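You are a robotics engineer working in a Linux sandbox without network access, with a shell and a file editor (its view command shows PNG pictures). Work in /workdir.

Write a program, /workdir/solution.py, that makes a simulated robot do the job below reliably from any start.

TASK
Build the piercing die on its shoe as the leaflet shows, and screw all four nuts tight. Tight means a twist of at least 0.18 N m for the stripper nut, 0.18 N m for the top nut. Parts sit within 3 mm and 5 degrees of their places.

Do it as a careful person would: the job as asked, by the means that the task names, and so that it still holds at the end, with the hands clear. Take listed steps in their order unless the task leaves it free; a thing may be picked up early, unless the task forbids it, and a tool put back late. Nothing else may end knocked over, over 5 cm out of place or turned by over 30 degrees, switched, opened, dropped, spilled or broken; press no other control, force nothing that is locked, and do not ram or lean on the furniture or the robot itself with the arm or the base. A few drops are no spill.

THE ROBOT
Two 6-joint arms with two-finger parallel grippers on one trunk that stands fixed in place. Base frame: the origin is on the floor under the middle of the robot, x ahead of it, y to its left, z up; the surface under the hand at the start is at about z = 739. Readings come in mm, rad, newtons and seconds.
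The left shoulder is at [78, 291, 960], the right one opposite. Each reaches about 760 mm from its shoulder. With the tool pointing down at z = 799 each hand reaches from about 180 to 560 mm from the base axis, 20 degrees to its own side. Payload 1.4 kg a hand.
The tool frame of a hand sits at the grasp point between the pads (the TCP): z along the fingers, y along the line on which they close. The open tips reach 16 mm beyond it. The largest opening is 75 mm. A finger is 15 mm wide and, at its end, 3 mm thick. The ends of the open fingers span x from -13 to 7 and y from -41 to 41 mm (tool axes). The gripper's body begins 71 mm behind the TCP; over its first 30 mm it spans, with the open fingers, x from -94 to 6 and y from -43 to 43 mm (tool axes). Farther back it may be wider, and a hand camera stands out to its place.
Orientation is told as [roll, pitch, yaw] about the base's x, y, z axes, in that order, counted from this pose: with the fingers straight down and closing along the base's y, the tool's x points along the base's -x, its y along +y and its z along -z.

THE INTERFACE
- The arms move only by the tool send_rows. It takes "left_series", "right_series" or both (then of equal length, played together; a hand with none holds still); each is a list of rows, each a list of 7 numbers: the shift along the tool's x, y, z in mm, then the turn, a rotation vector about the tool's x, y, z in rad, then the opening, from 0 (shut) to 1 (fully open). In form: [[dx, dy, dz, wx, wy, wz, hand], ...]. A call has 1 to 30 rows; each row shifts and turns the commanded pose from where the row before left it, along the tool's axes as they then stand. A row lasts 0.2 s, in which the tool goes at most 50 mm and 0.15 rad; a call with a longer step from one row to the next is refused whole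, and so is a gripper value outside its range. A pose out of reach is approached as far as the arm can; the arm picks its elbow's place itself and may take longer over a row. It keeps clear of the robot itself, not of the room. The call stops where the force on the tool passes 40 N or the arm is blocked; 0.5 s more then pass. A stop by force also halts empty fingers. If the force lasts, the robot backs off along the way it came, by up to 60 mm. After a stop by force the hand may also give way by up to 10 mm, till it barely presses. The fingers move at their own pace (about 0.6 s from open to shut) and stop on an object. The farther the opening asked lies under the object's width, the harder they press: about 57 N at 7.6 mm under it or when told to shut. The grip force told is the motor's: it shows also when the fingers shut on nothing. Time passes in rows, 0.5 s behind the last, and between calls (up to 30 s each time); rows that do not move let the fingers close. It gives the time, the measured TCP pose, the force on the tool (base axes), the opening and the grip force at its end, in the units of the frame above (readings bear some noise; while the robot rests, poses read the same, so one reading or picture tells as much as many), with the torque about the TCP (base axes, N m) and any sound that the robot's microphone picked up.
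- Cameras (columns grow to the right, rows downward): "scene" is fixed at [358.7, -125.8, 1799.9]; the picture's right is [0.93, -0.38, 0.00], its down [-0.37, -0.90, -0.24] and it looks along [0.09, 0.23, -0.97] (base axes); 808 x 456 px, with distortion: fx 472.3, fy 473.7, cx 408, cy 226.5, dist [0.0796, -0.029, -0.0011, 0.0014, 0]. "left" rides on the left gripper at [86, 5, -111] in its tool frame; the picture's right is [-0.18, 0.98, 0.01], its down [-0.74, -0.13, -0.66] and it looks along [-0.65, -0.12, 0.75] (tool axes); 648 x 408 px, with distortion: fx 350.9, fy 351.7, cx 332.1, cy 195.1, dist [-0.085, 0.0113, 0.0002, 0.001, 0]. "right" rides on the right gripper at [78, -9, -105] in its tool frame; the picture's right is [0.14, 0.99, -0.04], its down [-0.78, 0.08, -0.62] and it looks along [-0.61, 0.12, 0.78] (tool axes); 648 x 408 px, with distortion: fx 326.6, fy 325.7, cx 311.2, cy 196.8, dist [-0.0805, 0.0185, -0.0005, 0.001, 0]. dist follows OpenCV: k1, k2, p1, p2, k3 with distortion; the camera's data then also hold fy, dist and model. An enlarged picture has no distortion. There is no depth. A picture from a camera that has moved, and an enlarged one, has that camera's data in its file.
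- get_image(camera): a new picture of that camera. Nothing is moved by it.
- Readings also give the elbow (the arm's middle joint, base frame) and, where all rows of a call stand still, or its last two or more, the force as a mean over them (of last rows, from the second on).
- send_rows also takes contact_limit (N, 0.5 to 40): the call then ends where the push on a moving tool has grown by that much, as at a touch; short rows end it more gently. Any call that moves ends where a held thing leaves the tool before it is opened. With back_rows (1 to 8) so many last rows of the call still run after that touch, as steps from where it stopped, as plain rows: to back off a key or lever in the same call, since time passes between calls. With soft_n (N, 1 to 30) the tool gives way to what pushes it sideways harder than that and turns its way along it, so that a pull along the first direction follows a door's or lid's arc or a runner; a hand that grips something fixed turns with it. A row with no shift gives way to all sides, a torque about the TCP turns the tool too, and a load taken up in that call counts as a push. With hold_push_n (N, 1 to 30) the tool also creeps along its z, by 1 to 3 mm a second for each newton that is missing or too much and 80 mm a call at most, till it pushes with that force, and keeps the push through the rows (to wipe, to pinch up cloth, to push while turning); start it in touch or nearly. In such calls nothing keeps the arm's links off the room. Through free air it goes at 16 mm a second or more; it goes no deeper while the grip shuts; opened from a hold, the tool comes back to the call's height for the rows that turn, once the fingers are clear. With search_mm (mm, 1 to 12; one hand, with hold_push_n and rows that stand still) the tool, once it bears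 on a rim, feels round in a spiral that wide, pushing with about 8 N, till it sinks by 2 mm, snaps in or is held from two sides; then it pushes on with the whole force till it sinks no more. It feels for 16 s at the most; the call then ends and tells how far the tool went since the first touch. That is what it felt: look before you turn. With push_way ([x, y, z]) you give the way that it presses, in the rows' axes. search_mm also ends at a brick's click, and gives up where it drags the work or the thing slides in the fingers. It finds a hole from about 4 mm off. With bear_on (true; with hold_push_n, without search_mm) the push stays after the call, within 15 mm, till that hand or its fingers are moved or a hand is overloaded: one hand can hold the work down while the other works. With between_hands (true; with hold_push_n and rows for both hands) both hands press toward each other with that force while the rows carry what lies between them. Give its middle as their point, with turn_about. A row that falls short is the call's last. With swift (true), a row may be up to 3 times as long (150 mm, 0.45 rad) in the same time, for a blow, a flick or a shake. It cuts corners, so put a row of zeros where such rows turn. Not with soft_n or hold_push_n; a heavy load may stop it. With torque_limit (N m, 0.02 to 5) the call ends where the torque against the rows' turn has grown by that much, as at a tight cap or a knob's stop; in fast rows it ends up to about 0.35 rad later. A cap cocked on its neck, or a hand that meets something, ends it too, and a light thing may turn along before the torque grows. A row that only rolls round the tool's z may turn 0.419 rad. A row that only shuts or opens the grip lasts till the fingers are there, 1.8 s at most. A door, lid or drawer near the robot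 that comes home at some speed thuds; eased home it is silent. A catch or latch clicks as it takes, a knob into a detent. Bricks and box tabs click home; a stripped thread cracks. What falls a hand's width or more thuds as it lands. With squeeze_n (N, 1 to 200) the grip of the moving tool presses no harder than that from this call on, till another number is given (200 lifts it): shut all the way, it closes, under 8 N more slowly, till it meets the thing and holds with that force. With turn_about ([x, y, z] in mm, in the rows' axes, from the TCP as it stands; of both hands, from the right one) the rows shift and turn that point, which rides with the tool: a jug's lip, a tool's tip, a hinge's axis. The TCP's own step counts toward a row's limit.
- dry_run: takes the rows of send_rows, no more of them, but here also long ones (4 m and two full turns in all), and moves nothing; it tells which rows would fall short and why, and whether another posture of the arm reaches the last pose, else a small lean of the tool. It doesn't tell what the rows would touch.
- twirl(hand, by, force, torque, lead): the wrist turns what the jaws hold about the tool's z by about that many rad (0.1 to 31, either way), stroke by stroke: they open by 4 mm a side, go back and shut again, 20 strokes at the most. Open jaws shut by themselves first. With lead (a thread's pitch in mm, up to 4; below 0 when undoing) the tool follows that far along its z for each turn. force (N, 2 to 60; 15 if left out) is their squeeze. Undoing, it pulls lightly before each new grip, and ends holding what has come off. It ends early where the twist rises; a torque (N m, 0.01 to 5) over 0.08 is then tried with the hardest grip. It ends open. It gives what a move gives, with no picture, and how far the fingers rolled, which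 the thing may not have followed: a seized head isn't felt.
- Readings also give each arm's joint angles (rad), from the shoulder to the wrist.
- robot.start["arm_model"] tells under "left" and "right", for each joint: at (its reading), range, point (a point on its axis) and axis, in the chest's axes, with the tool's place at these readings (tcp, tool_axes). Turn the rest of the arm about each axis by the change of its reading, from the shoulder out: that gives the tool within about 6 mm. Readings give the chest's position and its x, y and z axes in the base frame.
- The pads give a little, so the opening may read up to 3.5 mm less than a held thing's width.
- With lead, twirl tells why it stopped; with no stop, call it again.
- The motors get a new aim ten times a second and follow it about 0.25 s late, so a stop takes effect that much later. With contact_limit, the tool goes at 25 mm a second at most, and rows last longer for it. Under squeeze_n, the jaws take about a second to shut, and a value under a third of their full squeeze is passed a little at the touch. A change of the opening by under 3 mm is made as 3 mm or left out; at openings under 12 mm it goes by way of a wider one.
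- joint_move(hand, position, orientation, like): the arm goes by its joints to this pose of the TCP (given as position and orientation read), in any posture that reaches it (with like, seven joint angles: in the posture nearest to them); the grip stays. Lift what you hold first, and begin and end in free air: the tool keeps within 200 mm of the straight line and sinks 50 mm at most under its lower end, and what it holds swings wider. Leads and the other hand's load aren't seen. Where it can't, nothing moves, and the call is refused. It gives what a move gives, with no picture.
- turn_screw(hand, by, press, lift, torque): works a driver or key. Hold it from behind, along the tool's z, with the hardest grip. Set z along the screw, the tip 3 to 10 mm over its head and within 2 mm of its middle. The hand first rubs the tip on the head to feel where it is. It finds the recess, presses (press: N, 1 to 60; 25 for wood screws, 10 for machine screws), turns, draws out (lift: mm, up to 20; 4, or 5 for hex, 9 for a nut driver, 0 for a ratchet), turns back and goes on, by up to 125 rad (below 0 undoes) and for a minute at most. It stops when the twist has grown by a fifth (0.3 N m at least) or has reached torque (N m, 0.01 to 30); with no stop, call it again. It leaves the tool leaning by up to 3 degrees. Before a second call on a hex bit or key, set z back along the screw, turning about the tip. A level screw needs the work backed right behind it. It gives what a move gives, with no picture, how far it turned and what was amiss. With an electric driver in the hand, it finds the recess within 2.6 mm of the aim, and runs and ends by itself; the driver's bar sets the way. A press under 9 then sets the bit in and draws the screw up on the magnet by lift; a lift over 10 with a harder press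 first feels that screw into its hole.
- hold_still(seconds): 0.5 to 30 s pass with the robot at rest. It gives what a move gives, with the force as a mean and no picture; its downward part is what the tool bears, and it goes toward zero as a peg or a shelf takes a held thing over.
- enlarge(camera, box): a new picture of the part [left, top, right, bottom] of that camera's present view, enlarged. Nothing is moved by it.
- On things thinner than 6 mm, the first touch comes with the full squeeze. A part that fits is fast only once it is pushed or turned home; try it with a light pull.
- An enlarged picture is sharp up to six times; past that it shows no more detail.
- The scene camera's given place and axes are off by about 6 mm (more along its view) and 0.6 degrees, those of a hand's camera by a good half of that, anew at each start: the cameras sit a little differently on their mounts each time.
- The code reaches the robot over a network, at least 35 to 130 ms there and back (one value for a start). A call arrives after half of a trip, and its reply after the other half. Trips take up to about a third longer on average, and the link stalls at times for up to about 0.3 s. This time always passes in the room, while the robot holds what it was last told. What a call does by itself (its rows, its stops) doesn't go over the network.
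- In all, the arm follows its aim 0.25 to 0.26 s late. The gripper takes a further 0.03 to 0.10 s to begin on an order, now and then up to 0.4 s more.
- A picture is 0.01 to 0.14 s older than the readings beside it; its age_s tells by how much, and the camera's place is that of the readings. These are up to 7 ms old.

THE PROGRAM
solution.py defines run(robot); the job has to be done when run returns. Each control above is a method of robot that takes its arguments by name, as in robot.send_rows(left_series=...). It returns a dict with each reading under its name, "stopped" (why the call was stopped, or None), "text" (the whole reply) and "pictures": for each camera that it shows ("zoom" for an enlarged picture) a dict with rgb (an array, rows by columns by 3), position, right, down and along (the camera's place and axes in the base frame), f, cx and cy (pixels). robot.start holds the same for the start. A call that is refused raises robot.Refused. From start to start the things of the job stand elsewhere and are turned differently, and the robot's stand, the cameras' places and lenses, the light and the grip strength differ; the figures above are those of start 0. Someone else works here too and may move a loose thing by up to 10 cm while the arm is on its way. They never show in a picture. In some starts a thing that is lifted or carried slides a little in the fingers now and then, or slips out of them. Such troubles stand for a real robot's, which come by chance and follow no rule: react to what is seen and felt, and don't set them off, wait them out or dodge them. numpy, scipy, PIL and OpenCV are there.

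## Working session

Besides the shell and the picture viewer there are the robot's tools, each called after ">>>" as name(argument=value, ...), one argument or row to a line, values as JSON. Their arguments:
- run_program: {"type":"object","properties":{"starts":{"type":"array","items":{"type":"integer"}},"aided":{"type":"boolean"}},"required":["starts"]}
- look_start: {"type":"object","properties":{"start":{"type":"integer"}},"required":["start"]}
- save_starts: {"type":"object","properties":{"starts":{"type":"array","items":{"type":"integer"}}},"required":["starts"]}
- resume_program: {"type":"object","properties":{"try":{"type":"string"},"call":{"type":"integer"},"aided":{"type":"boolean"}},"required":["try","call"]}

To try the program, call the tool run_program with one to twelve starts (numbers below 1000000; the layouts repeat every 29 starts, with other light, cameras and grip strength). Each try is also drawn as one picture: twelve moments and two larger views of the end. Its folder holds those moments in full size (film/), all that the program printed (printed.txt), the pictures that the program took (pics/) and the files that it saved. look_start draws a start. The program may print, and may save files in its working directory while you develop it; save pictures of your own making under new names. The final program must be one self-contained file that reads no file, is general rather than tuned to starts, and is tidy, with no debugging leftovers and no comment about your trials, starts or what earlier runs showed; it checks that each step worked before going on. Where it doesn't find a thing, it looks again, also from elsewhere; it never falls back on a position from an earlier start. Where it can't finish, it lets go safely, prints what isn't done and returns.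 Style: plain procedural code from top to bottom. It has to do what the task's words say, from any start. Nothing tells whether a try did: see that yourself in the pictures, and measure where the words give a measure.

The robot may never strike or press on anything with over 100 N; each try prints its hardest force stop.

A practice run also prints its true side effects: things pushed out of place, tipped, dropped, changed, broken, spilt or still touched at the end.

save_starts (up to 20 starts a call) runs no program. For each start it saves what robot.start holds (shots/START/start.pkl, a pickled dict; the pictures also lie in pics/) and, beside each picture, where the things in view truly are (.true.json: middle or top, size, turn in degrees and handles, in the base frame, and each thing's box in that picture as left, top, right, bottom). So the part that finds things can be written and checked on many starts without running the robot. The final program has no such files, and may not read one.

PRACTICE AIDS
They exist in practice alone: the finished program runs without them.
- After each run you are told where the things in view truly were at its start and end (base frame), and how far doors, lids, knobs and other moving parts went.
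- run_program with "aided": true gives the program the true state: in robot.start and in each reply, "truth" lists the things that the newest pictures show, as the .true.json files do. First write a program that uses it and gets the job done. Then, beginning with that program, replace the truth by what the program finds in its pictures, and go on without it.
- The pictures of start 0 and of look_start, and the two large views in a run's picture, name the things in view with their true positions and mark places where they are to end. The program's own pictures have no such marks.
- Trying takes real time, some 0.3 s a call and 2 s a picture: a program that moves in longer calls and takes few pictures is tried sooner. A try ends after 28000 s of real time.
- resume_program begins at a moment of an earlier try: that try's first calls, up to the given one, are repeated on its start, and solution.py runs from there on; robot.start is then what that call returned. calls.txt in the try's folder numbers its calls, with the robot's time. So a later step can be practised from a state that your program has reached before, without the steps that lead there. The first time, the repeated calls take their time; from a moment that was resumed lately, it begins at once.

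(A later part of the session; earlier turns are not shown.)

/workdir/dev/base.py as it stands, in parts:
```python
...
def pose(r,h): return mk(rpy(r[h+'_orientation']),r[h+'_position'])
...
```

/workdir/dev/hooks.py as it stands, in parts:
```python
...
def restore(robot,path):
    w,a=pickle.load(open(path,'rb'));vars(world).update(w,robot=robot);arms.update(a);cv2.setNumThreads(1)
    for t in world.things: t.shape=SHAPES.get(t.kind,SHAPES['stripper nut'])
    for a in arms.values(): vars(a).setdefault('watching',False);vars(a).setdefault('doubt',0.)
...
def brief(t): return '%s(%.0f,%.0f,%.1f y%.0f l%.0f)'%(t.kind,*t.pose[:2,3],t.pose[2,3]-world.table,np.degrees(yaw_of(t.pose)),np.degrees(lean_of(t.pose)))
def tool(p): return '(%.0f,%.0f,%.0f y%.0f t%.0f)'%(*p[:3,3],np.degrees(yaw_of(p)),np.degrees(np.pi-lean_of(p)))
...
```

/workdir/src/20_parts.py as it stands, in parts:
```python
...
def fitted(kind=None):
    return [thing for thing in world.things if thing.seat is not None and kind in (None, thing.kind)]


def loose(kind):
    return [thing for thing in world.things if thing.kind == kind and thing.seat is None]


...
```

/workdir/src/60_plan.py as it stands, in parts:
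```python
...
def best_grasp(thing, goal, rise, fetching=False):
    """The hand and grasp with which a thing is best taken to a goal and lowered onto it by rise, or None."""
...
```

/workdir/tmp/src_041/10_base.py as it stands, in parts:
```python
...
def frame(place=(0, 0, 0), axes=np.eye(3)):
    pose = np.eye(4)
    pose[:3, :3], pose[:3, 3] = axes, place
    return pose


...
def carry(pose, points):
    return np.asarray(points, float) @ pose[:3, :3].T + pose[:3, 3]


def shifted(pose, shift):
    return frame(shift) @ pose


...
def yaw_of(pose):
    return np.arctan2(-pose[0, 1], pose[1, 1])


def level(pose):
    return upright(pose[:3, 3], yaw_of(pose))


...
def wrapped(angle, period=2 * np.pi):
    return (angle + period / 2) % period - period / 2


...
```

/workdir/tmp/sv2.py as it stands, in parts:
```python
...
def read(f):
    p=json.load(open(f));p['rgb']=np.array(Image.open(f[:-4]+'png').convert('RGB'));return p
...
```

```bash
cd /workdir && cat src/40_vision.py src/55_survey.py
```

```text
# ------------------------------------------------------------------ seeing

def camera_pose(picture):
    return frame(picture['position'], np.array([picture['right'], picture['down'], picture['along']]).T)


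def make_view(picture, arm=None):
    """A picture without distortion, with the camera's true pose."""
    lens = np.array([[picture['f'], 0, picture['cx']], [0, picture.get('fy', picture['f']), picture['cy']], [0, 0, 1.]])
    rgb = picture['rgb']
    if 'dist' in picture:
        maps = cv2.initUndistortRectifyMap(lens, np.array(picture['dist'], float), None, lens, rgb.shape[1::-1], cv2.CV_32FC1)
        rgb = cv2.remap(rgb, *maps, cv2.INTER_CUBIC, borderMode=cv2.BORDER_REPLICATE)
    view = Record(rgb=rgb, lens=lens, pose=camera_pose(picture), hands=[], grey=np.ones(3), levels={})
    if arm:
        view.hands, view.grey = [(arm.pose, arm.opening)], np.median(arm.greys, 0)
        view.pose = arm.pose @ arm.mount @ inverse(arm.reading @ arm.told_mount) @ view.pose
    view.pose[:3, :3] = rotation(rotation_vector(view.pose))
    return view


def smoothed(view, blur):
    if blur not in view.levels:
        view.levels[blur] = cv2.GaussianBlur(view.rgb.astype(np.float32), (0, 0), .7 * blur)
    return view.levels[blur]


def pixels(lens, points):
    return points[..., :2] / points[..., 2:] * np.diag(lens)[:2] + lens[:2, 2]


def sample(image, places):
    return cv2.remap(image, places.astype(np.float32), None, cv2.INTER_LINEAR, borderMode=cv2.BORDER_REPLICATE)


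def whole_view(arm):
    return make_view(world.robot.get_image(camera=arm.hand)['pictures'][arm.hand], arm)


def look(arm, points):
    """An enlarged view of these points from the hand's camera; the whole picture if they are out of it."""
    height, width = arm.picture_size
    seen = carry(inverse(arm.pose @ arm.mount), points)
    seen[:, 2] = np.maximum(seen[:, 2], 5)
    spread = np.minimum((seen[:, :2] ** 2).sum(1) / seen[:, 2] ** 2, 1.5)
    seen[:, :2] *= (1 + arm.distortion[0] * spread + arm.distortion[1] * spread ** 2)[:, None]
    places = pixels(arm.lens, seen)
    middle = (places.min(0) + places.max(0)) / 2
    half = np.maximum(places.max(0) - middle, [width / 9, height / 9])
    box = np.clip(np.r_[middle - half, middle + half], 0, [width, height] * 2).astype(int)
    if min(box[2:] - box[:2]) < 30:
        return whole_view(arm)
    return make_view(world.robot.enlarge(camera=arm.hand, box=box.tolist())['pictures']['zoom'], arm)


def red_outline(view, distance):
    """The view with only the redness left and the gaps closed between the coils of a spring at that distance."""
    red, green, blue = (smoothed(view, 2) / view.grey).transpose(2, 0, 1)
    redness = np.clip((red - np.maximum(green, blue) - 1.5 * np.maximum(green - blue, 0)) / (red + green + blue + 20) - .04, 0, .12)
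    gap = 2 * int(2.2 * view.lens[0, 0] / distance) + 1
    closed = cv2.morphologyEx((1600 * redness).astype(np.uint8), cv2.MORPH_CLOSE, cv2.getStructuringElement(cv2.MORPH_ELLIPSE, (gap, gap)))
    return Record(**{**vars(view), 'rgb': np.dstack([closed] * 3), 'levels': {}})


def prepared(view, kind, distance):
    """The view made fit for finding the edges of a thing at that distance, without a spring's coils or a nut's knurls."""
    if SHAPES[kind].material == 'red':
        return red_outline(view, distance)
    shrink = distance / view.lens[0, 0] / .7
    if not kind.endswith('nut') or shrink > .9:
        return view
    lens = view.lens * [[shrink], [shrink], [1]] + np.outer([1, 1, 0], UP) * (shrink - 1) / 2
    rgb = cv2.resize(view.rgb, None, fx=shrink, fy=shrink, interpolation=cv2.INTER_AREA)
    return Record(**{**vars(view), 'rgb': rgb, 'lens': lens, 'levels': {}})


def look_at(arm, thing, points):
    view = look(arm, points)
    return prepared(view, thing.kind, length(middle_of(thing) - view.pose[:3, 3]))


def outline(x, y, long, wide, radius, z, step):
    """Points round a rounded rectangle, anticlockwise, and the outline's direction at each."""
    points, ways = [], []
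    count = max(3, round(radius * np.pi / 2 / step))
    for quarter, signs in enumerate(((1, 1), (-1, 1), (-1, -1), (1, -1))):
        centre = np.array([x + signs[0] * (long - radius), y + signs[1] * (wide - radius), z])
        angles = (quarter + (np.arange(count) + .5) / count) * np.pi / 2
        side = 2 * ((long, wide)[quarter % 2] - radius)
        straight = round(side / step / 1.5)
        along = np.r_[np.zeros(count), (np.arange(straight) + .5) / max(straight, 1) * side]
        angles = np.r_[angles, np.full(straight, (quarter + 1) * np.pi / 2)]
        ways.append(np.stack([-np.sin(angles), np.cos(angles), 0 * angles], 1))
        points.append(centre + radius * np.stack([np.cos(angles), np.sin(angles), 0 * angles], 1) + along[:, None] * ways[-1])
    return np.vstack(points), np.vstack(ways)


PRISM_FACES = np.array([[np.cos(a), np.sin(a), 0] for a in np.arange(16) * np.pi / 8] + [UP, -UP])


def solid_hull(solid, grow):
    x, y, long, wide, radius, foot, top, chamfer = solid
    sides = PRISM_FACES[:16, :2]
    return PRISM_FACES, np.r_[sides @ [x, y] + abs(sides) @ [long - radius, wide - radius] + .98 * radius, top, -foot] + grow


def hand_hulls(opening):
    hulls = [(np.vstack([np.eye(3), -np.eye(3)]), np.array([9, 62, -61, 95, 62, 120.]))]
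    for side in (1, -1):
        for (z0, front0, thick0), (z1, front1, thick1) in zip(FINGER[:3], FINGER[1:]):
            slope, taper = (front1 - front0) / (z1 - z0), (thick1 - thick0) / (z1 - z0)
            faces = np.array([[1, 0, 0], [-1, 0, slope], [0, -side, 0], [0, side, -taper], UP, -UP])
            limits = np.array([FINGER_BACK, slope * z0 - front0, -opening / 2, opening / 2 + thick0 - taper * z0, z0, -z1])
            hulls.append((faces, limits + length(faces)))
    return hulls


def hidden(points, eye, hulls):
    """Which points have one of the convex hulls between them and the eye."""
    covered = np.zeros(len(points), bool)
    for faces, limits in hulls:
        rates = (eye - points) @ faces.T
        rates[abs(rates) < 1e-9] = 1e-9
        reach = (limits - points @ faces.T) / rates
        covered |= np.where(rates < 0, reach, 0).max(1, initial=0) < np.where(rates > 0, reach, 1).min(1, initial=1)
    return covered


def model_edges(form, eye, step):
    """Points on the edges of a shape that an eye sees, with the edges' directions, at nominal size."""
    parts = []
    for x, y, long, wide, radius, foot, top, chamfer in form.solids:
        points, ways = outline(x, y, long, wide, radius, foot, step)
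        outward = np.cross(ways, UP)
        facing = (unit(eye - points) * outward).sum(1) > .1
        if form.plain:
            rim = points + (top - chamfer) * UP
            rim += chamfer * (UP - outward) * (((eye - rim) * (UP + outward)).sum(1) < 0)[:, None]
            upper, lower = facing != (eye[2] > top), facing != (eye[2] < foot)
            parts.append((rim[upper], ways[upper]))
        else:
            lower = facing | (eye[2] < foot)
            parts.append(outline(x, y, long - chamfer, wide - chamfer, radius - chamfer, top, step))
        parts.append((points[lower], ways[lower]))
        heights = np.arange(foot + step / 2, top - chamfer, step)
        for corner in {(sx * (long - radius), sy * (wide - radius)) for sx in (1, -1) for sy in (1, -1)}:
            sight = eye[:2] - [x, y] - corner
            for side in (1, -1) if length(sight) > 1.5 * radius else ():
                angle = np.arctan2(sight[1], sight[0]) + side * np.arccos(radius / length(sight))
                outward = np.array([np.cos(angle), np.sin(angle)])
                if min(outward * corner) > -1e-6:
                    parts.append((np.r_[radius * outward + corner + [x, y], 0] + np.outer(heights, UP), np.outer(0 * heights + side, UP)))
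    for x, y, diameter, z in form.holes:
        points, ways = outline(x, y, diameter / 2, diameter / 2, diameter / 2, z if eye[2] > 0 else 0, .7 * step)
        parts.append((points, -ways))
    points, ways = (np.vstack(group) for group in zip(*parts))
    seen = ~hidden(points, eye, [solid_hull(solid, -.15) for solid in form.solids])
    points[:, 2] += form.pitch * (np.arctan2(points[:, 1], points[:, 0]) / (2 * np.pi) % 1 - points[:, 2] / form.top)
    return points[seen], ways[seen]


def in_sight(view, points, others=()):
    """Which points lie in the picture, with neither the robot nor other things before them."""
    height, width = view.rgb.shape[:2]
    eye = view.pose[:3, 3]
    seen = carry(inverse(view.pose), points)
    places = pixels(view.lens, seen)
    clear = (seen[:, 2] > 10) & (places > 4).all(1) & (places < [width - 5, height - 5]).all(1)
    blinds = [(pose, hand_hulls(opening), 0) for pose, opening in view.hands] + [(frame(), [solid_hull(TRUNK[0], 0)], 0)]
    middle = points.mean(0)
    spread = length(points - middle).max() / length(middle - eye)
    for other in others:
        size = np.hypot(other.shape.radius, other.shape.top / 2) * world.scale
        sight = middle_of(other) - eye
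        if length(unit(sight) - unit(middle - eye)) < spread + size / length(sight):
            blinds.append((other.pose, [solid_hull(solid, .8) for solid in solids_of(other)], 3))
    for pose, hulls, gap in blinds:
        back = inverse(pose)
        ends = points + gap * unit(eye - points)     # a thing is not hidden by what it stands on
        clear[clear] = ~hidden(carry(back, ends[clear]), carry(back, eye), hulls)
    return clear


def visible_edges(view, thing, pose, others, step):
    """Points on the edges that a view shows of a thing, and their directions. Parts on the shoe help where it shows badly."""
    if thing.seat is not None:
        die = pose @ inverse(thing.seat)
        others = [other if other.seat is None else Record(**{**vars(other), 'pose': die @ other.seat}) for other in others]
    points, ways = model_edges(thing.shape, carry(inverse(pose), view.pose[:3, 3]) / world.scale, step)
    points = points * world.scale
    clear = in_sight(view, carry(pose, points), others)
    points, ways = points[clear], ways[clear]
    if thing is world.shoe and (len(points) * step < 300 or len(view.hands) > 1):
        for part in fitted('stripper plate') + fitted('guide pillar'):
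            more, along = visible_edges(view, part, pose @ part.seat, obstacles(part), step)
            points, ways = np.vstack([points, carry(part.seat, more)]), np.vstack([ways, along @ part.seat[:3, :3].T])
    return points, ways


def edge_pixels(view, pose, points, ways):
    """Where edge points fall in the picture, and the edges' normals there."""
    relative = inverse(view.pose) @ pose
    places = pixels(view.lens, carry(relative, points))
    along = unit(pixels(view.lens, carry(relative, points + .01 * ways)) - places)
    return places, along[:, ::-1] * [-1, 1]


def edge_shift(view, thing, pose):
    """How far, in mm, the edges that a view shows of a thing would move if it had another pose."""
    edges = visible_edges(view, thing, thing.pose, obstacles(thing), 2)
    (before, normals), (after, _) = edge_pixels(view, thing.pose, *edges), edge_pixels(view, pose, *edges)
    return abs(((after - before) * normals).sum(1)).max(initial=0) * length(middle_of(thing) - view.pose[:3, 3]) / view.lens[0, 0]


def colours_of(view, thing):
    """The colours just inside a thing's edges, without glints."""
    places, normals = edge_pixels(view, thing.pose, *visible_edges(view, thing, thing.pose, [], 2))
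    if len(places) < 20:
        return None
    per_mm = view.lens[0, 0] / length(thing.pose[:3, 3] - view.pose[:3, 3])
    colours = sample(smoothed(view, 1), (places - 2.5 * per_mm * normals)[None])[0]
    return colours[colours.max(1) <= max(235, np.percentile(colours.max(1), 20))]


def crossings(view, places, normals, reach):
    """Edges of the picture along each normal within reach (pixels): their offsets and how clear they are."""
    blur = int(np.clip(round(reach / 7), 1, 4))
    steps = np.arange(-np.ceil(reach / blur) - 1.5, np.ceil(reach / blur) + 1.6, .5) * blur
    lines = places[:, None] + steps[None, :, None] * normals[:, None]
    aside = normals[:, None, ::-1] * [blur, -blur]
    before, on, after = (sample(smoothed(view, blur), lines + side * aside) for side in (-1, 0, 1))
    profile = (before + on + after) / 3
    slope = length(profile[:, 2:] - profile[:, :-2])
    low, middle, high = slope[:, :-2], slope[:, 1:-1], slope[:, 2:]
    peak = (middle > low) & (middle >= high)
    offsets = steps[2:-2] + peak * blur * .25 * (low - high) / np.minimum(low - 2 * middle + high, -1e-6)
    doubt = (1.5 + .05 * profile[:, 2:-2].mean(2)) ** 2 + 1.5 * length(after - before)[:, 2:-2] ** 2
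    return offsets, peak * middle ** 2 / (middle ** 2 + doubt) * np.sqrt(middle / (middle.max(1, keepdims=True) + 1e-6))


def fit_edges(views, edges_in, pose, spread, reaches, expected, about, circular=False):
    """Draws a model's edges onto those of the pictures, from coarse to fine reaches (mm).

    spread is the uncertainty of the expected pose: shift and turn along the axes of the frame about.
    Gives the pose, the share of the edges that were found, their number and the pose's covariance.
    """
    mount = inverse(about) @ expected
    axes = mount[:3, :3]
    root = np.block([[axes, np.cross(mount[:3, 3], axes.T).T], [0 * axes, axes]]) / np.array(spread)[:, None]
    prior = root.T @ root
    prior[5, 5] += 1e8 * circular
    for reach in reaches:
        found = []
        for view in views:
            points, ways = edges_in(view, pose)
            if len(points) > 5:
                places, normals = edge_pixels(view, pose, points, ways)
                per_mm = view.lens[0, 0] / length(carry(pose, points.mean(0)) - view.pose[:3, 3])
                span = max(2.5, reach * per_mm)
                found.append((view, points, places, normals, per_mm, span, *crossings(view, places, normals, span)))
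        if not found:
            return Record(pose=expected, share=0., count=0, covariance=np.linalg.inv(prior))
        for narrow in np.geomspace(2, 6, 4):
            error = inverse(expected) @ pose
            matrix, vector = prior.copy(), -prior @ np.r_[error[:3, 3], rotation_vector(error)]
            support = []
            for view, points, places, normals, per_mm, span, offsets, clarity in found:
                relative = inverse(view.pose) @ pose
                seen = carry(relative, points)
                misses = offsets - ((pixels(view.lens, seen) - places) * normals).sum(1)[:, None]
                weights = clarity * np.exp(-.5 * (misses / max(.5, span / narrow)) ** 2)
                total = weights.sum(1)
                slopes = normals * np.diag(view.lens)[:2]
                slopes = np.c_[slopes, -(slopes * seen[:, :2]).sum(1) / seen[:, 2]] / seen[:, 2:] @ relative[:3, :3]
                jacobian = np.c_[slopes, np.cross(points, slopes)]
                trust = total / (total + .15) / (.4 ** 2 + (.2 * per_mm) ** 2 + (.5 * span / narrow) ** 2)
< truncated lines 278-375 >
...]
    while len(found) < count and scores.max() > .1:
        row, column = np.unravel_index(scores.argmax(), scores.shape)
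        cv2.circle(scores, (int(column), int(row)), apart, 0, -1)
        found.append((row, column))
    return found


def match_face(view, form, lean, level, count):
    """The poses on a level at which the outline of a shape's upper face matches a view best."""
    field, corner = plan_of(view)
    eye, rest = view.pose[:3, 3], resting(form, lean)
    points, ways = model_edges(form, carry(inverse(rest), 1e4 * UP), .5)
    points, ways = carry(rest, points * world.scale), ways @ rest[:3, :3].T
    face = abs(ways[:, 2]) < .8
    height = np.median(points[face, 2])
    face &= abs(points[:, 2] - height) < 3.5
    zoom = (eye[2] - world.table) / (eye[2] - level - height)
    grain = max(PLAN_GRAIN, zoom * length(points[face, :2]).max() / 20)
    field = cv2.resize(field, None, fx=PLAN_GRAIN / grain, fy=PLAN_GRAIN / grain, interpolation=cv2.INTER_AREA)
    field = np.pad(cv2.GaussianBlur(field, (0, 0), .7), ((21, 21), (21, 21), (0, 0)))
    yaws = [0.] if form.circular and abs(np.sin(lean)) < .1 else np.arange(56 if lean else 28) * np.pi / 28
    scores = []
    for yaw in yaws:
        axes = rotation(yaw * UP)[:2].T
        columns, rows = np.round(points[face] @ axes * zoom / grain + 21).astype(int).T
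        template = np.zeros((43, 43, 2), np.float32)
        np.add.at(template, (rows, columns), -doubled(ways[face] @ axes) / face.sum())
        scores.append(cv2.matchTemplate(field, template, cv2.TM_CCORR))
    turns, poses = np.argmax(scores, 0), []
    for row, column in peaks(np.max(scores, 0) * grain / PLAN_GRAIN, count, 8):
        place = corner + (np.array([column, row]) + .5) * grain - PLAN_GRAIN / 2
        poses.append(upright(np.r_[eye[:2] + (place - eye[:2]) / zoom, level], yaws[turns[row, column]]) @ rest)
    return poses


def match_post(view, form, level, count):
    """The poses on a level at which a tall round shape matches a view best, sought on rings round the camera."""
    field, corner = plan_of(view)
    field = cv2.GaussianBlur(field, (0, 0), 1.2)
    eye = view.pose[:3, 3]
    turns = np.exp(1j * (np.arctan2(view.pose[1, 2], view.pose[0, 2]) + np.arange(-2, 2, .008))).astype(np.complex64)
    radii = np.arange(0, 1.5 * (eye[2] - level), 2.5)
    flat = lambda points: (points[:, 0] + 1j * points[:, 1]) * (eye[2] - world.table) / (eye[2] - points[:, 2])
    scores = []
    for ring, radius in enumerate(radii):
        if ring % 10 == 0:
            points, ways = model_edges(form, np.array([-radius - 12, 0, eye[2] - level]) / world.scale, 6)
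        at = points * world.scale + [radius, 0, level]
        places = (np.outer(flat(at), turns) + complex(*(eye[:2] - corner))) / PLAN_GRAIN
        edges = sample(field, np.dstack([places.real, places.imag])).view(np.complex64)[..., 0]
        scores.append(-(np.exp(-2j * np.angle(flat(at + .01 * ways) - flat(at))) @ edges / turns ** 2).real / len(at))
    places = [radii[row] * turns[column] for row, column in peaks(np.array(scores), count, 7)]
    return [frame([eye[0] + place.real, eye[1] + place.imag, level]) for place in places]


def tint_of(view, thing):
    """How much redder than green, and greener than blue, a thing is."""
    colours = colours_of(view, thing)
    if colours is None:
        return np.ones(2)
    red, green, blue = (colours / view.grey).T
    return np.median(np.array([red - green, green - blue]) / (red + green + blue + 20), 1)


def appraise(view, edges, thing, sway):
    """Fits a proposed thing to a view, and notes how well it agrees (worth) and how large it seems (size)."""
    thing.worth, thing.size = 0, 1
    (low, high), tint = TINTS[thing.shape.material], tint_of(view, thing)
    if np.any((tint < low) | (tint > high)):
        return
    if max(thing.shape.radius, thing.shape.top) > 30:
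        thing.pose = at_height(search_picture(edges, thing, 16, grain=1.5), view, thing.pose[2, 3])
    spread, reaches = ([10, 10, 10], (7, 5, 3, 2)) if thing.shape.material == 'red' else ([4, 4, 30 * sway], (4, 2, 1))
    fit = fit_thing([edges], thing, spread + [sway, sway, .06], reaches)
    if fit.share > .5 and fit.count > 40:
        thing.pose, thing.worth = at_height(fit.pose, view, thing.pose[2, 3]), (fit.share - .45) ** 2 * fit.count
        if thing.shape.material == 'brass':
            free = fit_thing([edges], thing, [30, 30, 30, .01, .01, .02], (1.5, 1))
            thing.size = length(fit.pose[:3, 3] - view.pose[:3, 3]) / length(free.pose[:3, 3] - view.pose[:3, 3])


def at_height(pose, view, height):
    """The pose moved to a height along a view's line of sight."""
    sight = pose[:3, 3] - view.pose[:3, 3]
    return shifted(pose, sight * (height - pose[2, 3]) / sight[2])


def proposals(view, kind, rests, sway=.01):
    """Things of a kind that a view may show in any of the rests (lean and height)."""
    form, found = SHAPES[kind], []
    edges = prepared(view, kind, 1.2 * (view.pose[2, 3] - world.table))
    for lean, height in rests:
        if height + form.top > view.pose[2, 3] - 40:
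            continue
        post = form.top > 3 * form.radius and not lean
        for pose in match_post(edges, form, height, 4) if post else match_face(edges, form, lean, height, 8):
            found.append(new_thing(kind, pose))
            appraise(view, edges, found[-1], sway)
    return [thing for thing in found if thing.worth > .3]


def merged(found):
    """The things of the right size that the proposals amount to, the surest first."""
    things = []
    for thing in sorted(found, key=lambda thing: -thing.worth):
        for other in things:
            shift = middle_of(thing) - middle_of(other)
            if length(shift) < 15 and abs(shift[2]) < 5 and abs(lean_of(thing.pose) - lean_of(other.pose)) < .5:
                other.worth += thing.worth
                other.pose = shifted(other.pose, shift * thing.worth / other.worth)
                other.size += (thing.size - other.size) * thing.worth / other.worth
                break
        else:
            things.append(Record(**vars(thing)))
    return sorted((thing for thing in things if .93 < thing.size < 1.04), key=lambda thing: -thing.worth)


def view_over(place, height=165., tilt=0., arm=None, turn=0.):
    """Takes a hand to where its camera sees a place, with about that tilt and turned by about that much either way."""
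    arm = arm or min(arms.values(), key=lambda arm: length(place - SHOULDERS[arm.hand]))
    poses = np.array([upright(place, yaw) for yaw in YAWS])[:, None] @ [viewpoint(arm, np.zeros(3), 0, tilt, height) for tilt in TILTS]
    ahead = .5 * bearing(arm, place) if place[0] > 330 else -1.3 * np.sign(SHOULDERS[arm.hand][1])
    turns = abs(wrapped(YAWS - (yaw_of(arm.pose) if turn else ahead)))
    costs = pose_costs(arm, poses, 0, 0, obstacles(arm.held)) + 8 * (turns[:, None] - turn) ** 2 + 15 * (TILTS - tilt) ** 2
    park(other_arm(arm))
    if np.isinf(costs).all():
        goal = viewpoint(arm, place, bearing(arm, place), .8, height + 40)
    else:
        goal = poses[np.unravel_index(costs.argmin(), costs.shape)]
    arm.grip = 0.
    travel(arm, goal)
    return arm


def bench_places(shift):
    xs = np.arange(260, 600, 100) + shift
    return [np.array([x, y + shift, world.table]) for row, y in enumerate(range(-400, 401, 160)) for x in xs[::(-1) ** row]]


def places_round(place):
    """Where to look for something that was at a place: there, round it, and then all over the bench."""
    near = [place] + [place + 130 * way for way in PRISM_FACES[:16:3]]
    return [np.r_[np.clip(spot[:2], [230, -520], [680, 520]), world.table] for spot in near] + bench_places(0)


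def move_die(base, pose):
    shoe = pose @ inverse(base.seat)
    for thing in fitted():
        thing.pose = shoe @ thing.seat


def match_die(view, base):
    """Seeks the die in a view by the part that the next one goes on; tells whether it is there."""
    start, fits = base.pose, []
    for error in (-.06, 0, .06):
        for pose in match_face(view, base.shape, 0, start[2, 3] + error * (view.pose[2, 3] - start[2, 3]), 3):
            move_die(base, upright(pose[:3, 3], yaw_of(start) + wrapped(yaw_of(pose) - yaw_of(start), np.pi)))
            fits.append(fit_thing([view], base, [20, 20, 20, .05, .05, .06], (8, 4, 2, 1)))
    best = max((fit for fit in fits if fit.count > 100), key=lambda fit: (fit.share - .5) * fit.count, default=None)
    seen = best is not None and best.share > .56
    move_die(base, level(at_height(best.pose, view, start[2, 3])) if seen else start)
    return seen


def find_die(base, arm=None):
    for place in places_round(base.pose[:3, 3]):
        with suppress(Unfinished):
            if match_die(whole_view(view_over(place, 200, arm=arm)), base):
                return
    raise Unfinished('the %s is not to be seen' % base.kind)


def shoe_in_scene():
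    """Seeks the shoe with the scene camera; tells whether it shows."""
    scene = make_view(world.robot.start['pictures']['scene'])
    places = pixels(scene.lens, carry(inverse(scene.pose), [(x, y, world.table) for x in (200, 680) for y in (-280, 300)]))
    box = np.clip(np.r_[places.min(0), places.max(0)], 0, scene.rgb.shape[1::-1] * 2).astype(int)
    return match_die(make_view(world.robot.enlarge(camera='scene', box=box.tolist())['pictures']['zoom']), world.shoe)


def get_bearings():
    """Finds the shoe and calibrates both arms on it, anew if it has been moved meanwhile."""
    for attempt in range(3):
        for arm in arms.values():
            park(arm)
        if attempt == 2 or not shoe_in_scene():
            find_die(world.shoe)
        before, world.sightings = world.shoe.pose, []
        if all(calibrate(arm) for arm in arms.values()):
            measured, world.shoe.pose = world.shoe.pose, before
            if attempt == 2 or not shoe_in_scene() or length(difference(before, world.shoe.pose)[:2]) < 8:
                world.shoe.pose = measured
                return
    raise Unfinished('the cameras on the hands do not make out the shoe')


def lacking(kind):
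    return next(len(step.places) for step in STEPS if step.kind == kind) - len(loose(kind) + fitted(kind))


def level_under(place):
    """The height of the highest known thing at a place, else that of the bench."""
    covers = [cover_of(thing) for thing in world.things]
    return max([world.table] + [pose[2, 3] + solids[0, 6] for pose, solids in covers if beside(carry(inverse(pose), place), solids[0]) < 2])


def take_note(kind, thing):
    """Enters a thing in the list; a rack is entered together with the parts in it, the stripper plate with its stand."""
    if kind in RACKS:
        world.things += [new_thing(kind, thing.pose @ frame([x, 0, PERCHES[kind] * world.scale])) for x in solids_of(thing)[1:3, 0]]
        thing = new_thing('rack', thing.pose)
    elif kind in PERCHES:
        world.things.append(new_thing('stand', shifted(thing.pose, (world.table - thing.pose[2, 3]) * UP)))
    world.things.append(thing)


def survey():
    """Finds the parts in views of the whole bench. Of things that look alike, those of the right size count."""
    found = {step.kind: [] for step in STEPS}
    for shift in (0, 55):
        world.things = [world.shoe]
        for place in bench_places(shift):
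            with suppress(Unfinished):
                view = whole_view(view_over(place))
                for kind in found:
                    perch = 0 if kind in RACKS else PERCHES.get(kind, 0)
                    found[kind] += proposals(view, RACKS.get(kind, kind), [(0, world.table + perch * world.scale)])
        entries = [(kind, thing) for kind in found for thing in merged(found[kind])]
        for kind, thing in sorted(entries, key=lambda entry: max(entry[1].size - .98, 0) / .012 - np.log(entry[1].worth)):
            thing.pose = level(thing.pose)
            if thing.worth > 8 and all(level_under(thing.pose[:3, 3] + 7 * way) == world.table for way in PRISM_FACES[::4]):
                if lacking(kind):
                    take_note(kind, thing)
                elif kind.endswith('nut'):
                    thing.kind = 'stranger'
                    world.things.append(thing)
        if not any(lacking(step.kind) for step in STEPS):
            break
    places = [thing.pose[:3, 3] for thing in world.things if thing.kind != 'stranger']
    world.bench = (places @ PRISM_FACES[:16].T).max(0)


def lying_about(view, kind, place, lost, sway):
    """Things of a kind, not known yet, that a view shows in any rest on the bench or on the things near a place."""
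    form = SHAPES[kind]
    leans = np.array([0, 1, 2])[:3 if kind.endswith('nut') else 2 if form.waist else 1] * np.pi / 2
    perch = world.table + PERCHES.get(kind, 0) * world.scale
    heights = {level_under(place + [x, y, 0]) for x in range(-60, 61, 15) for y in range(-60, 61, 15)} | {world.table, perch}
    heights = {round((height - world.table) / 6): height for height in sorted(heights, reverse=True)}.values()
    things = []
    for thing in merged(proposals(view, kind, [(lean, height) for lean in leans for height in heights], sway)):
        middle, foot = middle_of(thing), box_corners(thing)[:, 2].min()
        perched = kind in PERCHES and lean_of(thing.pose) < .2 and abs(foot - perch) < 4
        supported = abs(foot - level_under(middle)) < 6 + 20 * sway or perched and (not lost or length(middle - middle_of(lost)) < 130)
        hidden_part = len(visible_edges(view, thing, thing.pose, world.things, 3)[0]) < .4 * len(visible_edges(view, thing, thing.pose, [], 3)[0])
        if supported and not hidden_part and all(length(middle - middle_of(other)) > 18 for other in world.things if other.shape is form):
            things.append(thing)
    return things


def settled(thing):
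    """The thing, set exactly on the face on which it nearly rests."""
    rest = upright((0, 0, 0), yaw_of(thing.pose)) @ resting(thing.shape, round(2 * lean_of(thing.pose) / np.pi) * np.pi / 2)
    turn = difference(thing.pose, rest)[3:]
    if length(turn) < .1:
        thing.pose = turned(thing.pose, turn, middle_of(thing))
    return thing


def seek(kind, lost):
    """Looks for a part, first where it was lost, and makes sure of it by a close look from another side."""
    for place in places_round(middle_of(lost or world.shoe)):
        with suppress(Unfinished):
            for guess in lying_about(whole_view(view_over(place)), kind, place, lost, .01)[:2]:
                middle = middle_of(guess)
                arm = view_over(middle, 60 + top_of(guess) - middle[2], .3, turn=.7)
                for thing in lying_about(look(arm, box_corners(guess, 25)), kind, middle, lost, .1)[:1]:
                    if thing.worth > 4 and length(middle_of(thing) - middle) < 20:
                        world.things.append(settled(thing))
                        return
    raise Unfinished('a %s is not to be found' % kind)
```

```bash
cd /workdir && cat src/50_calib.py; cat dev/build.py; cat dev/sum.py dev/w.py
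```

```text
# ------------------------------------------------------------- calibration

JOINT_DOUBT = np.array([.025, .015, .02, .06, .03, .03])
MOUNT_DOUBT = np.array([3.5, 3.5, 3.5, .005, .005, .005])


def start_up(robot):
    cv2.setNumThreads(1)
    vars(world).update(robot=robot, scale=1., table=739., sightings=[], bench=np.full(16, 1e3), chance=np.random.default_rng(0), variety=0.)
    world.shoe = new_thing('shoe', frame([450, 0, world.table]))
    world.shoe.seat = frame()
    world.things = [world.shoe]
    for hand in HANDS:
        arms[hand] = Record(hand=hand, offset=np.zeros(6), mount_error=np.zeros(6), held=None, grip=FULL_OPENING, fingers=None, tare=0.,
                            greys=[np.ones(3)], watching=False, doubt=0.)
    take_readings(robot.start)
    for hand, arm in arms.items():
        picture = robot.start['pictures'][hand]
        view = make_view(picture)
        arm.command = arm.reading
        arm.aim, arm.lens, arm.distortion, arm.picture_size = arm.pose, view.lens, picture['dist'], view.rgb.shape[:2]
        arm.mount = arm.told_mount = inverse(arm.reading) @ view.pose


def other_arm(arm):
    return arms[HANDS[arm.hand == 'left']]


def bearing(arm, place):
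    return np.arctan2(*(place - SHOULDERS[arm.hand])[1::-1])


def viewpoint(arm, place, yaw, tilt, height):
    """The tool's pose, so high over a place, from which its camera sees the place clear of the fingers."""
    axes = tool_axes(yaw, tilt)
    window = np.array([40., 0., 16.])
    sight = axes @ (window - arm.mount[:3, 3])
    return frame(place - axes @ window + sight * (height + (axes @ window)[2]) / sight[2], axes)


def park(arm):
    side = np.sign(SHOULDERS[arm.hand][1])
    arm.grip = 0. if arm.held else FULL_OPENING
    goal = frame([270, 430 * side, world.table + 230], tool_axes(.5 * side, .15))
    if length(difference(arm.aim, goal)[:3]) > 30:
        travel(arm, goal)


def solve_calibration():
    """Fits both arms' joint offsets and camera mounts, the shoe's pose and the parts' size to all sightings of the shoe."""
    shoe = world.shoe
    doubt = np.r_[JOINT_DOUBT, MOUNT_DOUBT, JOINT_DOUBT, MOUNT_DOUBT, 30, 30, 10, .3, .05]
    for _ in range(6):
        values = np.concatenate([np.r_[arm.offset, arm.mount_error] for arm in arms.values()] + [[0, 0, world.table - 739, 0, world.scale - 1]])
        matrix, vector = np.diag(1 / doubt ** 2), -values / doubt ** 2
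        for hand, joints, seen in world.sightings:
            arm, first = arms[hand], 12 * HANDS.index(hand)
            tool, rates = kinematics(hand, joints + arm.offset)
            camera = tool @ arm.mount
            found = camera @ frame(seen[:3, 3] * world.scale, seen[:3, :3])
            jacobian = np.zeros((6, 29))
            jacobian[:, first:first + 6] = rates
            jacobian[:3, first:first + 6] += np.cross(rates[3:].T, found[:3, 3] - tool[:3, 3]).T
            jacobian[:3, first + 6:first + 9] = jacobian[3:, first + 9:first + 12] = tool[:3, :3]
            jacobian[:3, first + 9:first + 12] = np.cross(tool[:3, :3].T, found[:3, 3] - camera[:3, 3]).T
            jacobian[[0, 1, 2, 5], [24, 25, 26, 27]] = -1
            jacobian[:3, 28] = camera[:3, :3] @ seen[:3, 3]
            noise = np.array([.9, .9, .9, .005, .005, .004])
            miss = difference(found, shoe.pose) / noise
            jacobian /= noise[:, None]
            trust = 1 / max(1, length(miss) / 5)
            matrix += trust * jacobian.T @ jacobian
            vector += trust * jacobian.T @ miss
        for first, arm in zip((6, 18), arms.values()):
            if arm.fingers:
                lever = arm.mount[:3, :3] @ arm.fingers.place
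                jacobian = np.hstack([np.eye(3), np.cross(np.eye(3), lever).T])
                matrix[first:first + 6, first:first + 6] += jacobian.T @ arm.fingers.trust @ jacobian
                vector[first:first + 6] -= jacobian.T @ arm.fingers.trust @ (arm.mount[:3, 3] + lever)
        step = np.linalg.solve(matrix, vector)
        for first, arm in zip((0, 12), arms.values()):
            aim = motor_pose(arm, arm.aim)
            arm.offset = arm.offset + step[first:first + 6]
            arm.mount_error = arm.mount_error + step[first + 6:first + 12]
            arm.mount = stepped(arm.told_mount, arm.mount_error)
            arm.aim, arm.pose = true_pose(arm, aim), true_pose(arm, arm.reading)
        shoe.pose = stepped(shoe.pose, np.r_[step[24:27], 0, 0, step[27]])
        world.table, world.scale = shoe.pose[2, 3], world.scale + step[28]


def finger_edges(opening):
    """Points on the outline that the camera sees of the fingers, and its directions."""
    points, ways = [], []
    for side in (1, -1):
        back = [(FINGER_BACK, side * (opening / 2 + thick), z) for z, _, thick in FINGER[:4]]
        front = [(x, side * (opening / 2), z) for z, x, _ in FINGER[:4]]
        for line in (np.array(back), np.array(front)):
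            for start, end in zip(line, line[1:]):
                points += list(np.linspace(start, end, 14)[1:-1])
                ways += [unit(end - start)] * 12
    return np.array(points), np.array(ways)


def sight_fingers(arm, views):
    """Finds the fingers' outline in views with different backgrounds."""
    for view in views:
        view.pose = inverse(view.hands[0][0]) @ view.pose
    edges_in = lambda view, pose: finger_edges(view.hands[0][1])
    fits = [fit_edges(views, edges_in, frame([0, y, z]), [3, 3, 3, .002, .002, .002], (3, 1.5, .8), frame(), frame())
            for y in (-2, 2) for z in (-3, 3)]
    found = max(fits, key=lambda fit: fit.share)
    if found.share > .35:
        arm.fingers = Record(place=carry(inverse(arm.mount), found.pose[:3, 3]), trust=np.linalg.inv(20 * found.covariance[:3, :3] + .1 * np.eye(3)))
    return found


def sight_shoe(arm, first):
    """Measures the shoe from where the hand is and adds that to the calibration."""
    shoe = world.shoe
    view = look(arm, box_corners(shoe, 70 if first else 25))
    if first:
        start = search_picture(view, shoe, 80, np.linspace(-.16, .16, 9), (.9, .95, 1, 1.05, 1.1), 2.)
    else:
        start = search_picture(view, shoe, 25, (-.04, 0, .04), (.97, 1, 1.03), 1.5)
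    found = fit_thing([view], shoe, [40, 40, 40, .15, .15, .15], (6, 3, 1.5, .8), start)
    if found.share > .45 and found.count > 150:
        seen = inverse(arm.pose @ arm.mount) @ found.pose
        world.sightings.append((arm.hand, joints_of(arm.hand, arm.reading), frame(seen[:3, 3] / world.scale, seen[:3, :3])))
        solve_calibration()
        grey = np.median(colours_of(view, new_thing('shoe', found.pose)), 0) + 1
        arm.greys.append(grey / grey.mean())


def calibrate(arm):
    """Looks at the shoe from many sides, to learn where the hand and its camera truly are; tells whether that worked."""
    stations = [(0, .1, 190), (-.6, -.15, 150), (-1.2, .3, 140), (-1.7, -.1, 180), (-1.6, .15, 130), (-.7, .45, 150),
                (0, -.2, 130), (.1, .5, 130), (.7, .05, 200), (1.2, .4, 150), (1.7, .1, 130), (1.3, -.2, 160), (.5, .2, 130)]
    count = lambda: sum(hand == arm.hand for hand, _, _ in world.sightings)
    for turn, tilt, height in stations:
        middle = carry(world.shoe.pose, [0, 0, 22])
        goal = within_reach(arm, viewpoint(arm, middle, bearing(arm, middle) + turn, tilt, height))
        balls = body_points(arm)
        goal = within_reach(arm, shifted(goal, max(0, world.table + 138 - min(carry(goal, balls[:, :3])[:, 2] - balls[:, 3])) * UP))
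        if clearance(goal[None], balls, [])[0] > 20:
            with suppress(Unfinished):
                travel(arm, goal)
                sight_shoe(arm, count() < 2)
    views = []
    away = np.sign(420 - arm.pose[0, 3])
    for opening, shift in ((FULL_OPENING, 0), (45, 30), (FULL_OPENING, 30)):
        arm.grip = opening
        glide(arm, within_reach(arm, shifted(arm.aim, [away * shift, 0, 0])), rest=4)
        views.append(look(arm, carry(arm.pose, finger_edges(opening + 10)[0] + [0, 0, 6])))
    sight_fingers(arm, views)
    solve_calibration()
    park(arm)
    return count() > 5

import glob,re
parts=[open(f).read().strip('\n') for f in sorted(glob.glob('/workdir/src/*.py'))]
open('/workdir/solution.py','w').write('\n\n\n'.join(parts)+'\n')
print(len(open('/workdir/solution.py').read().splitlines()),'lines')
import sys,re,glob
# one line per part: calls, work rounds, heights, raises
for d in sorted(glob.glob('/workdir/runs/%s'%sys.argv[1]),key=lambda d:(d.split('_')[0],int(d.split('start')[1]))):
    out=[];c0=None
    for l in open(d+'/log.txt'):
        m=re.match(r'\[(\d+) (\d+)\] +(.*)',l)
        if not m: continue
        c,t,s=int(m[1]),int(m[2]),m[3]
        if s.startswith('FIT'):
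            if c0 is None: c0=c;out.append('| '+''.join(w[:2] for w in s.split()[1:3]))
            else: out.append('again')
        elif s.startswith('WORK'): out.append(('w' if 'True' in s else 'FAIL')+s.split()[2])
        elif s.startswith('RAISE'): out.append('<%s@%s %d>'%(s.split()[2][:4],s.split()[-2],c))
        elif s.startswith('SET_DOWN'): out.append('relay')
        elif s.startswith('FIND_DIE'): out.append('FINDDIE')
        elif s.startswith('!'): out.append('!%d%s'%(c,'slip' if 'left the tool' in s else 'force' if 'force' in s[:120] else ''))
        elif s.startswith('height'): h=s.split()[1]
        elif s.startswith('DONE'): out.append('h%s c%d'%(h,c-c0));c0=None
    print(d.split('/')[-1],c,t,' '.join(out)[-int(sys.argv[2]) if len(sys.argv)>2 else 0:])
import sys,re
# python3 dev/w.py run A B : short log of an insertion
r,a,b=sys.argv[1],int(sys.argv[2]),int(sys.argv[3])
for l in open('/workdir/runs/%s/log.txt'%r):
    m=re.match(r'\[(\d+) ',l)
    if not m or not a<=int(m[1])<=b: continue
    if re.search(r' fit \[| two |cross False|steer|CHECKP',l): continue
    if 'cross True' in l: ids=re.search(r'True \[(\d+)',l)[1];continue
    l=re.sub(r'\s+',' ',l).replace('[ ','[');l=re.sub(r' axis \[[^]]*\]','',l) if len(sys.argv)<5 else l
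    print(l[:150],('#'+ids) if 'miss [' in l and 'push' in l and 'ids' in dir() else '')
```

```bash
cd /workdir && cat tmp/sv2.py | head -30; ls runs/041_start36 | head -40; grep -E "GRIP|FIT" runs/041_start36/log.txt | head -40
```

```text
SRC='/workdir/src'
exec(open('/workdir/dev/hooks.py').read())
import json,re
D.quiet=1;log=lambda *a:None;D.save=False
def pics_of(d):
    F=sorted((f for f in glob.glob(d+'/pics/*[a-z].json') if 'true' not in f),key=lambda f:int(os.path.basename(f).split('_')[0]))[3:]
    C=[int(l.split()[0]) for l in open(d+'/calls.txt') if l.split()[0].isdigit() and l.split()[3] in('enlarge','get_image')]
    return dict(zip(C,F))
def read(f):
    p=json.load(open(f));p['rgb']=np.array(Image.open(f[:-4]+'png').convert('RGB'));return p
def load(d):
    """survey views of a run"""
    if os.path.exists(d+'/survey.pkl'):
        restore(None,d+'/state_cal.pkl');V=pickle.load(open(d+'/survey.pkl','rb'))['views']
        for v in V: v.hand=min(HANDS,key=lambda h:abs(arms[h].lens-v.lens).sum())
    else:
        restore(None,d+'/state_survey.pkl');V=[]
        last=int(re.findall(r'CHECKPOINT survey call (\d+)',open(d+'/log.txt').read())[0])
        for c,f in pics_of(d).items():
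            h=f.split('_')[-1][:-5]
            if c<=last and h in HANDS:
                p=read(f);a=arms[h];cp=camera_pose(p);cp[:3,:3]=rotation(rotation_vector(cp));a.reading=cp@inverse(a.told_mount);a.pose=true_pose(a,a.reading);a.opening=0
                if not hasattr(a,'greys'): a.greys=[np.ones(3)]
                V.append(make_view(p,a));V[-1].hand=h
    for t in world.things: t.shape=SHAPES.get(t.kind,t.shape)
    for h in HANDS:
        if len(getattr(arms[h],'greys',[]))>1: continue
        G=[colours_of(v,world.shoe) for v in V if v.hand==h];G=[np.median(g,0) for g in G if g is not None and len(g)>100];g=np.median([g/g.mean() for g in G],0)
        for v in V:
            if v.hand==h: v.grey=g
calls.txt
dbg
film
film.png
log.txt
pics
printed.txt
solution.py
state_2.pkl
state_3.pkl
state_4.pkl
state_5.pkl
state_6.pkl
state_7.pkl
state_8.pkl
state_survey.pkl
[170 334] FIT die button 12
[170 334] GRIP die button(341,-15,0.0 y0 l0) left cost 0.81 take (340,-16,760 y-130 t0) give (419,81,776 y-6 t0)
[214 388] FIT die button -12
[214 388] GRIP die button(319,-182,-0.0 y0 l0) right cost 1.48 take (319,-184,761 y70 t15) give (391,81,776 y14 t15)
[261 449] FIT strip guide 36
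[261 449] GRIP strip guide(291,215,0.0 y135 l0) left cost 1.26 take (292,215,754 y-45 t0) give (440,77,775 y-6 t0)
[294 489] FIT strip guide -36
[294 489] GRIP strip guide(255,324,-0.0 y74 l0) left cost 1.45 take (255,325,754 y74 t0) give (372,84,776 y-6 t0)
[326 527] FIT stripper plate 0
[326 527] GRIP stripper plate(395,196,15.3 y107 l0) left cost 0.67 take (395,195,764 y-73 t0) give (406,79,782 y-6 t0)
[357 559] FIT stripper nut 36
[357 559] GRIP stripper nut(278,66,-0.0 y-0 l0) left cost 0.99 take (279,65,755 y-60 t0) give (440,77,795 y64 t0)
[525 807] FIT stripper nut -36
[525 807] GRIP stripper nut(249,170,0.0 y0 l0) left cost 1.31 take (250,169,755 y-60 t0) give (372,88,795 y64 t0)
[663 1032] FIT guide pillar 66
[663 1032] GRIP guide pillar(538,421,7.7 y113 l0) left cost 0.54 take (536,421,805 y13 t15) give (466,77,801 y-8 t15)
```

```bash
cd /workdir && cat > tmp/t2.py <<'EOF'
exec(open('/workdir/tmp/sv2.py').read())
import sys
for run in sys.argv[1:]:
    restore(None,'/workdir/runs/%s/state_survey.pkl'%run)
    print(run,brief(world.shoe))
    for step in STEPS:
        base=fitted(step.base)[0]
        for place in sorted(step.places,key=lambda x:-carry(base.pose,[x,0,0])[0]):
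            home=frame(np.array([place,0,step.home])*world.scale);entry=(step.entry-step.home)*world.scale
            goal=shifted(level(base.pose)@home,step.short*UP);rise=entry-step.short+14
            t=time.process_time()
            G=[g for g in (best_grasp(th,goal,rise) for th in loose(step.kind)) if g]
            g=min(G,key=lambda g:g.cost,default=None)
            if g:
                th=g.thing
                print('  %-14s %4d %s cost %.1f give %s rel %.0f cpu %.1f'%(step.kind,place,g.arm.hand,g.cost,tool(g.goal@g.frame),np.degrees(wrapped(yaw_of(g.goal@g.frame)-yaw_of(base.pose))),time.process_time()-t))
            else:
                th=loose(step.kind)[0];print('  ',step.kind,'none')
            th.seat=base.seat@home;th.pose=base.pose@home
EOF
python3 tmp/t2.py 041_start36 041_start39
```

```text
041_start36 shoe(406,82,0.0 y-6 l0)
  die button       12 left cost 0.8 give (419,81,776 y-6 t0) rel 0 cpu 1.1
  die button      -12 right cost 1.5 give (393,83,776 y14 t15) rel 20 cpu 0.7
  strip guide      36 left cost 1.3 give (442,79,775 y-6 t0) rel -0 cpu 0.2
  strip guide     -36 left cost 1.4 give (373,86,775 y-6 t0) rel 0 cpu 0.1
  stripper plate    0 left cost 0.7 give (407,82,781 y-6 t0) rel -0 cpu 0.1
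  stripper nut     36 left cost 1.0 give (441,80,794 y64 t0) rel 70 cpu 1.2
  stripper nut    -36 left cost 1.3 give (373,87,794 y64 t0) rel 70 cpu 0.7
  guide pillar     66 left cost 0.7 give (468,77,801 y-36 t15) rel -30 cpu 0.7
  guide pillar    -66 left cost 0.7 give (342,89,801 y-6 t15) rel 0 cpu 0.4
  die spring       66 left cost 1.0 give (468,75,799 y24 t10) rel 30 cpu 0.9
  die spring      -66 left cost 0.8 give (345,89,799 y4 t0) rel 10 cpu 0.7
  punch plate       0 left cost 0.8 give (405,83,823 y-6 t15) rel -0 cpu 0.1
  headed punch     12 right cost 3.3 give (415,79,837 y44 t25) rel 50 cpu 0.8
  headed punch    -12 right cost 3.1 give (393,82,837 y54 t20) rel 60 cpu 0.5
  backing plate     0 right cost 3.4 give (404,83,838 y-6 t20) rel 0 cpu 0.8
  top nut          36 left cost 1.1 give (441,80,849 y64 t0) rel 70 cpu 0.4Traceback (most recent call last):
  File "/workdir/tmp/t2.py", line 18, in <module>
    th=loose(step.kind)[0];print('  ',step.kind,'none')
       ~~~~~~~~~~~~~~~~^^^
IndexError: list index out of range
```

```bash
cd /workdir && grep -h SURVEY runs/041_start*/log.txt | sed 's/.*lacking/lacking/' ; grep -E "cand top nut|SURVEY" runs/041_start36/log.txt; sed -i "s/th=loose(step.kind)\[0\];print('  ',step.kind,'none')/print('  ',step.kind,'none',len(loose(step.kind)));th=(loose(step.kind)+[new_thing(step.kind,frame())])[0]/" tmp/t2.py; python3 tmp/t2.py 041_start39 041_start40
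```

```text
lacking []
lacking []
lacking []
lacking []
lacking ['top nut']
lacking []
lacking []
lacking []
lacking []
lacking []
lacking []
lacking []
[120 215] cand top nut (275,439,0.0 y0 l1) w3 s1.000
[170 334] cand top nut (274,439,-0.0 y-0 l0) w16 s1.000
[170 334] SURVEY ['shoe(406,82,0.0 y-6 l0)', 'punch plate(520,141,-0.0 y106 l0)', 'headed punch(522,-93,7.7 y111 l0)', 'headed punch(538,-138,7.7 y111 l0)', 'rack(530,-116,0.0 y111 l0)', 'die button(341,-15,0.0 y0 l0)', 'stripper nut(278,66,-0.0 y-0 l0)', 'die button(319,-182,-0.0 y0 l0)', 'stand(395,196,0.0 y107 l0)', 'stripper plate(395,196,15.3 y107 l0)', 'backing plate(408,-137,-0.0 y49 l0)', 'guide pillar(538,421,7.7 y113 l0)', 'guide pillar(558,374,7.7 y113 l0)', 'rack(548,397,0.0 y113 l0)', 'stripper nut(249,170,0.0 y0 l0)', 'die spring(277,-127,0.0 y-0 l0)', 'strip guide(255,324,-0.0 y74 l0)', 'strip guide(291,215,0.0 y135 l0)', 'die spring(286,386,0.0 y-0 l0)', 'top nut(274,439,-0.0 y-0 l0)'] lacking ['top nut']
041_start39 shoe(504,-106,0.0 y-91 l0)
  die button      -12 right cost 0.9 give (505,-95,763 y-81 t0) rel 10 cpu 0.8
  die button       12 right cost 1.0 give (504,-118,763 y99 t5) rel -170 cpu 0.5
  strip guide     -36 right cost 2.0 give (505,-71,762 y89 t15) rel -180 cpu 0.2
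  strip guide      36 right cost 2.5 give (503,-145,762 y89 t20) rel -180 cpu 0.1
  stripper plate    0 right cost 32.2 give (504,-112,772 y89 t40) rel -180 cpu 0.1
  stripper nut    -36 right cost 1.9 give (506,-70,783 y129 t10) rel -140 cpu 0.7
  stripper nut     36 right cost 1.0 give (503,-141,783 y119 t0) rel -150 cpu 0.4
  guide pillar    -66 left cost 2.2 give (504,-34,789 y-71 t30) rel 20 cpu 0.3
  guide pillar     66 left cost 7.4 give (496,-169,788 y-31 t45) rel 60 cpu 0.3
  die spring      -66 right cost 1.7 give (504,-41,787 y59 t20) rel 150 cpu 0.5
  die spring       66 left cost 16.3 give (498,-167,786 y-51 t45) rel 40 cpu 0.1
  punch plate       0 right cost 27.8 give (504,-112,812 y89 t40) rel -180 cpu 0.0
  headed punch    -12 right cost 2.9 give (502,-95,828 y29 t20) rel 120 cpu 0.4
  headed punch     12 right cost 2.9 give (502,-119,828 y19 t20) rel 110 cpu 0.2
  backing plate     0 right cost 2.0 give (504,-107,829 y89 t15) rel -180 cpu 0.6
  top nut         -36 right cost 6.1 give (505,-74,841 y89 t30) rel -180 cpu 0.8
  top nut          36 right cost 15.1 give (504,-148,841 y99 t35) rel -170 cpu 0.4
041_start40 shoe(362,11,0.0 y-71 l0)
  die button       12 right cost 0.8 give (366,0,773 y129 t0) rel -160 cpu 1.2
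  die button      -12 right cost 1.0 give (358,23,773 y109 t0) rel -180 cpu 0.7
  strip guide      36 right cost 1.7 give (374,-22,772 y109 t5) rel -180 cpu 0.3
  strip guide     -36 left cost 8.3 give (350,45,773 y19 t5) rel 90 cpu 0.1
  stripper plate    0 right cost 0.6 give (362,12,778 y109 t0) rel -180 cpu 0.1
  stripper nut     36 right cost 1.0 give (374,-23,793 y139 t0) rel -150 cpu 1.6
  stripper nut    -36 left cost 1.0 give (351,46,793 y59 t0) rel 130 cpu 0.7
  guide pillar     66 left cost 0.6 give (384,-51,799 y-101 t10) rel -30 cpu 1.2
  guide pillar    -66 left cost 0.3 give (340,73,799 y-71 t5) rel 0 cpu 0.5
  die spring       66 left cost 1.0 give (383,-51,797 y-41 t15) rel 30 cpu 0.9
  die spring      -66 right cost 2.6 give (340,70,797 y79 t25) rel 150 cpu 0.2
  punch plate       0 left cost 0.4 give (362,11,823 y-71 t5) rel 0 cpu 0.1
  headed punch     12 right cost 1.7 give (366,-0,837 y149 t0) rel -140 cpu 0.8
  headed punch    -12 right cost 1.8 give (359,21,837 y-51 t0) rel 20 cpu 0.5
  backing plate     0 left cost 1.2 give (362,11,839 y-71 t5) rel 0 cpu 0.9
  top nut          36 right cost 1.0 give (374,-23,850 y139 t0) rel -150 cpu 0.9
  top nut         -36 right cost 1.1 give (350,45,850 y149 t0) rel -140 cpu 0.6
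```

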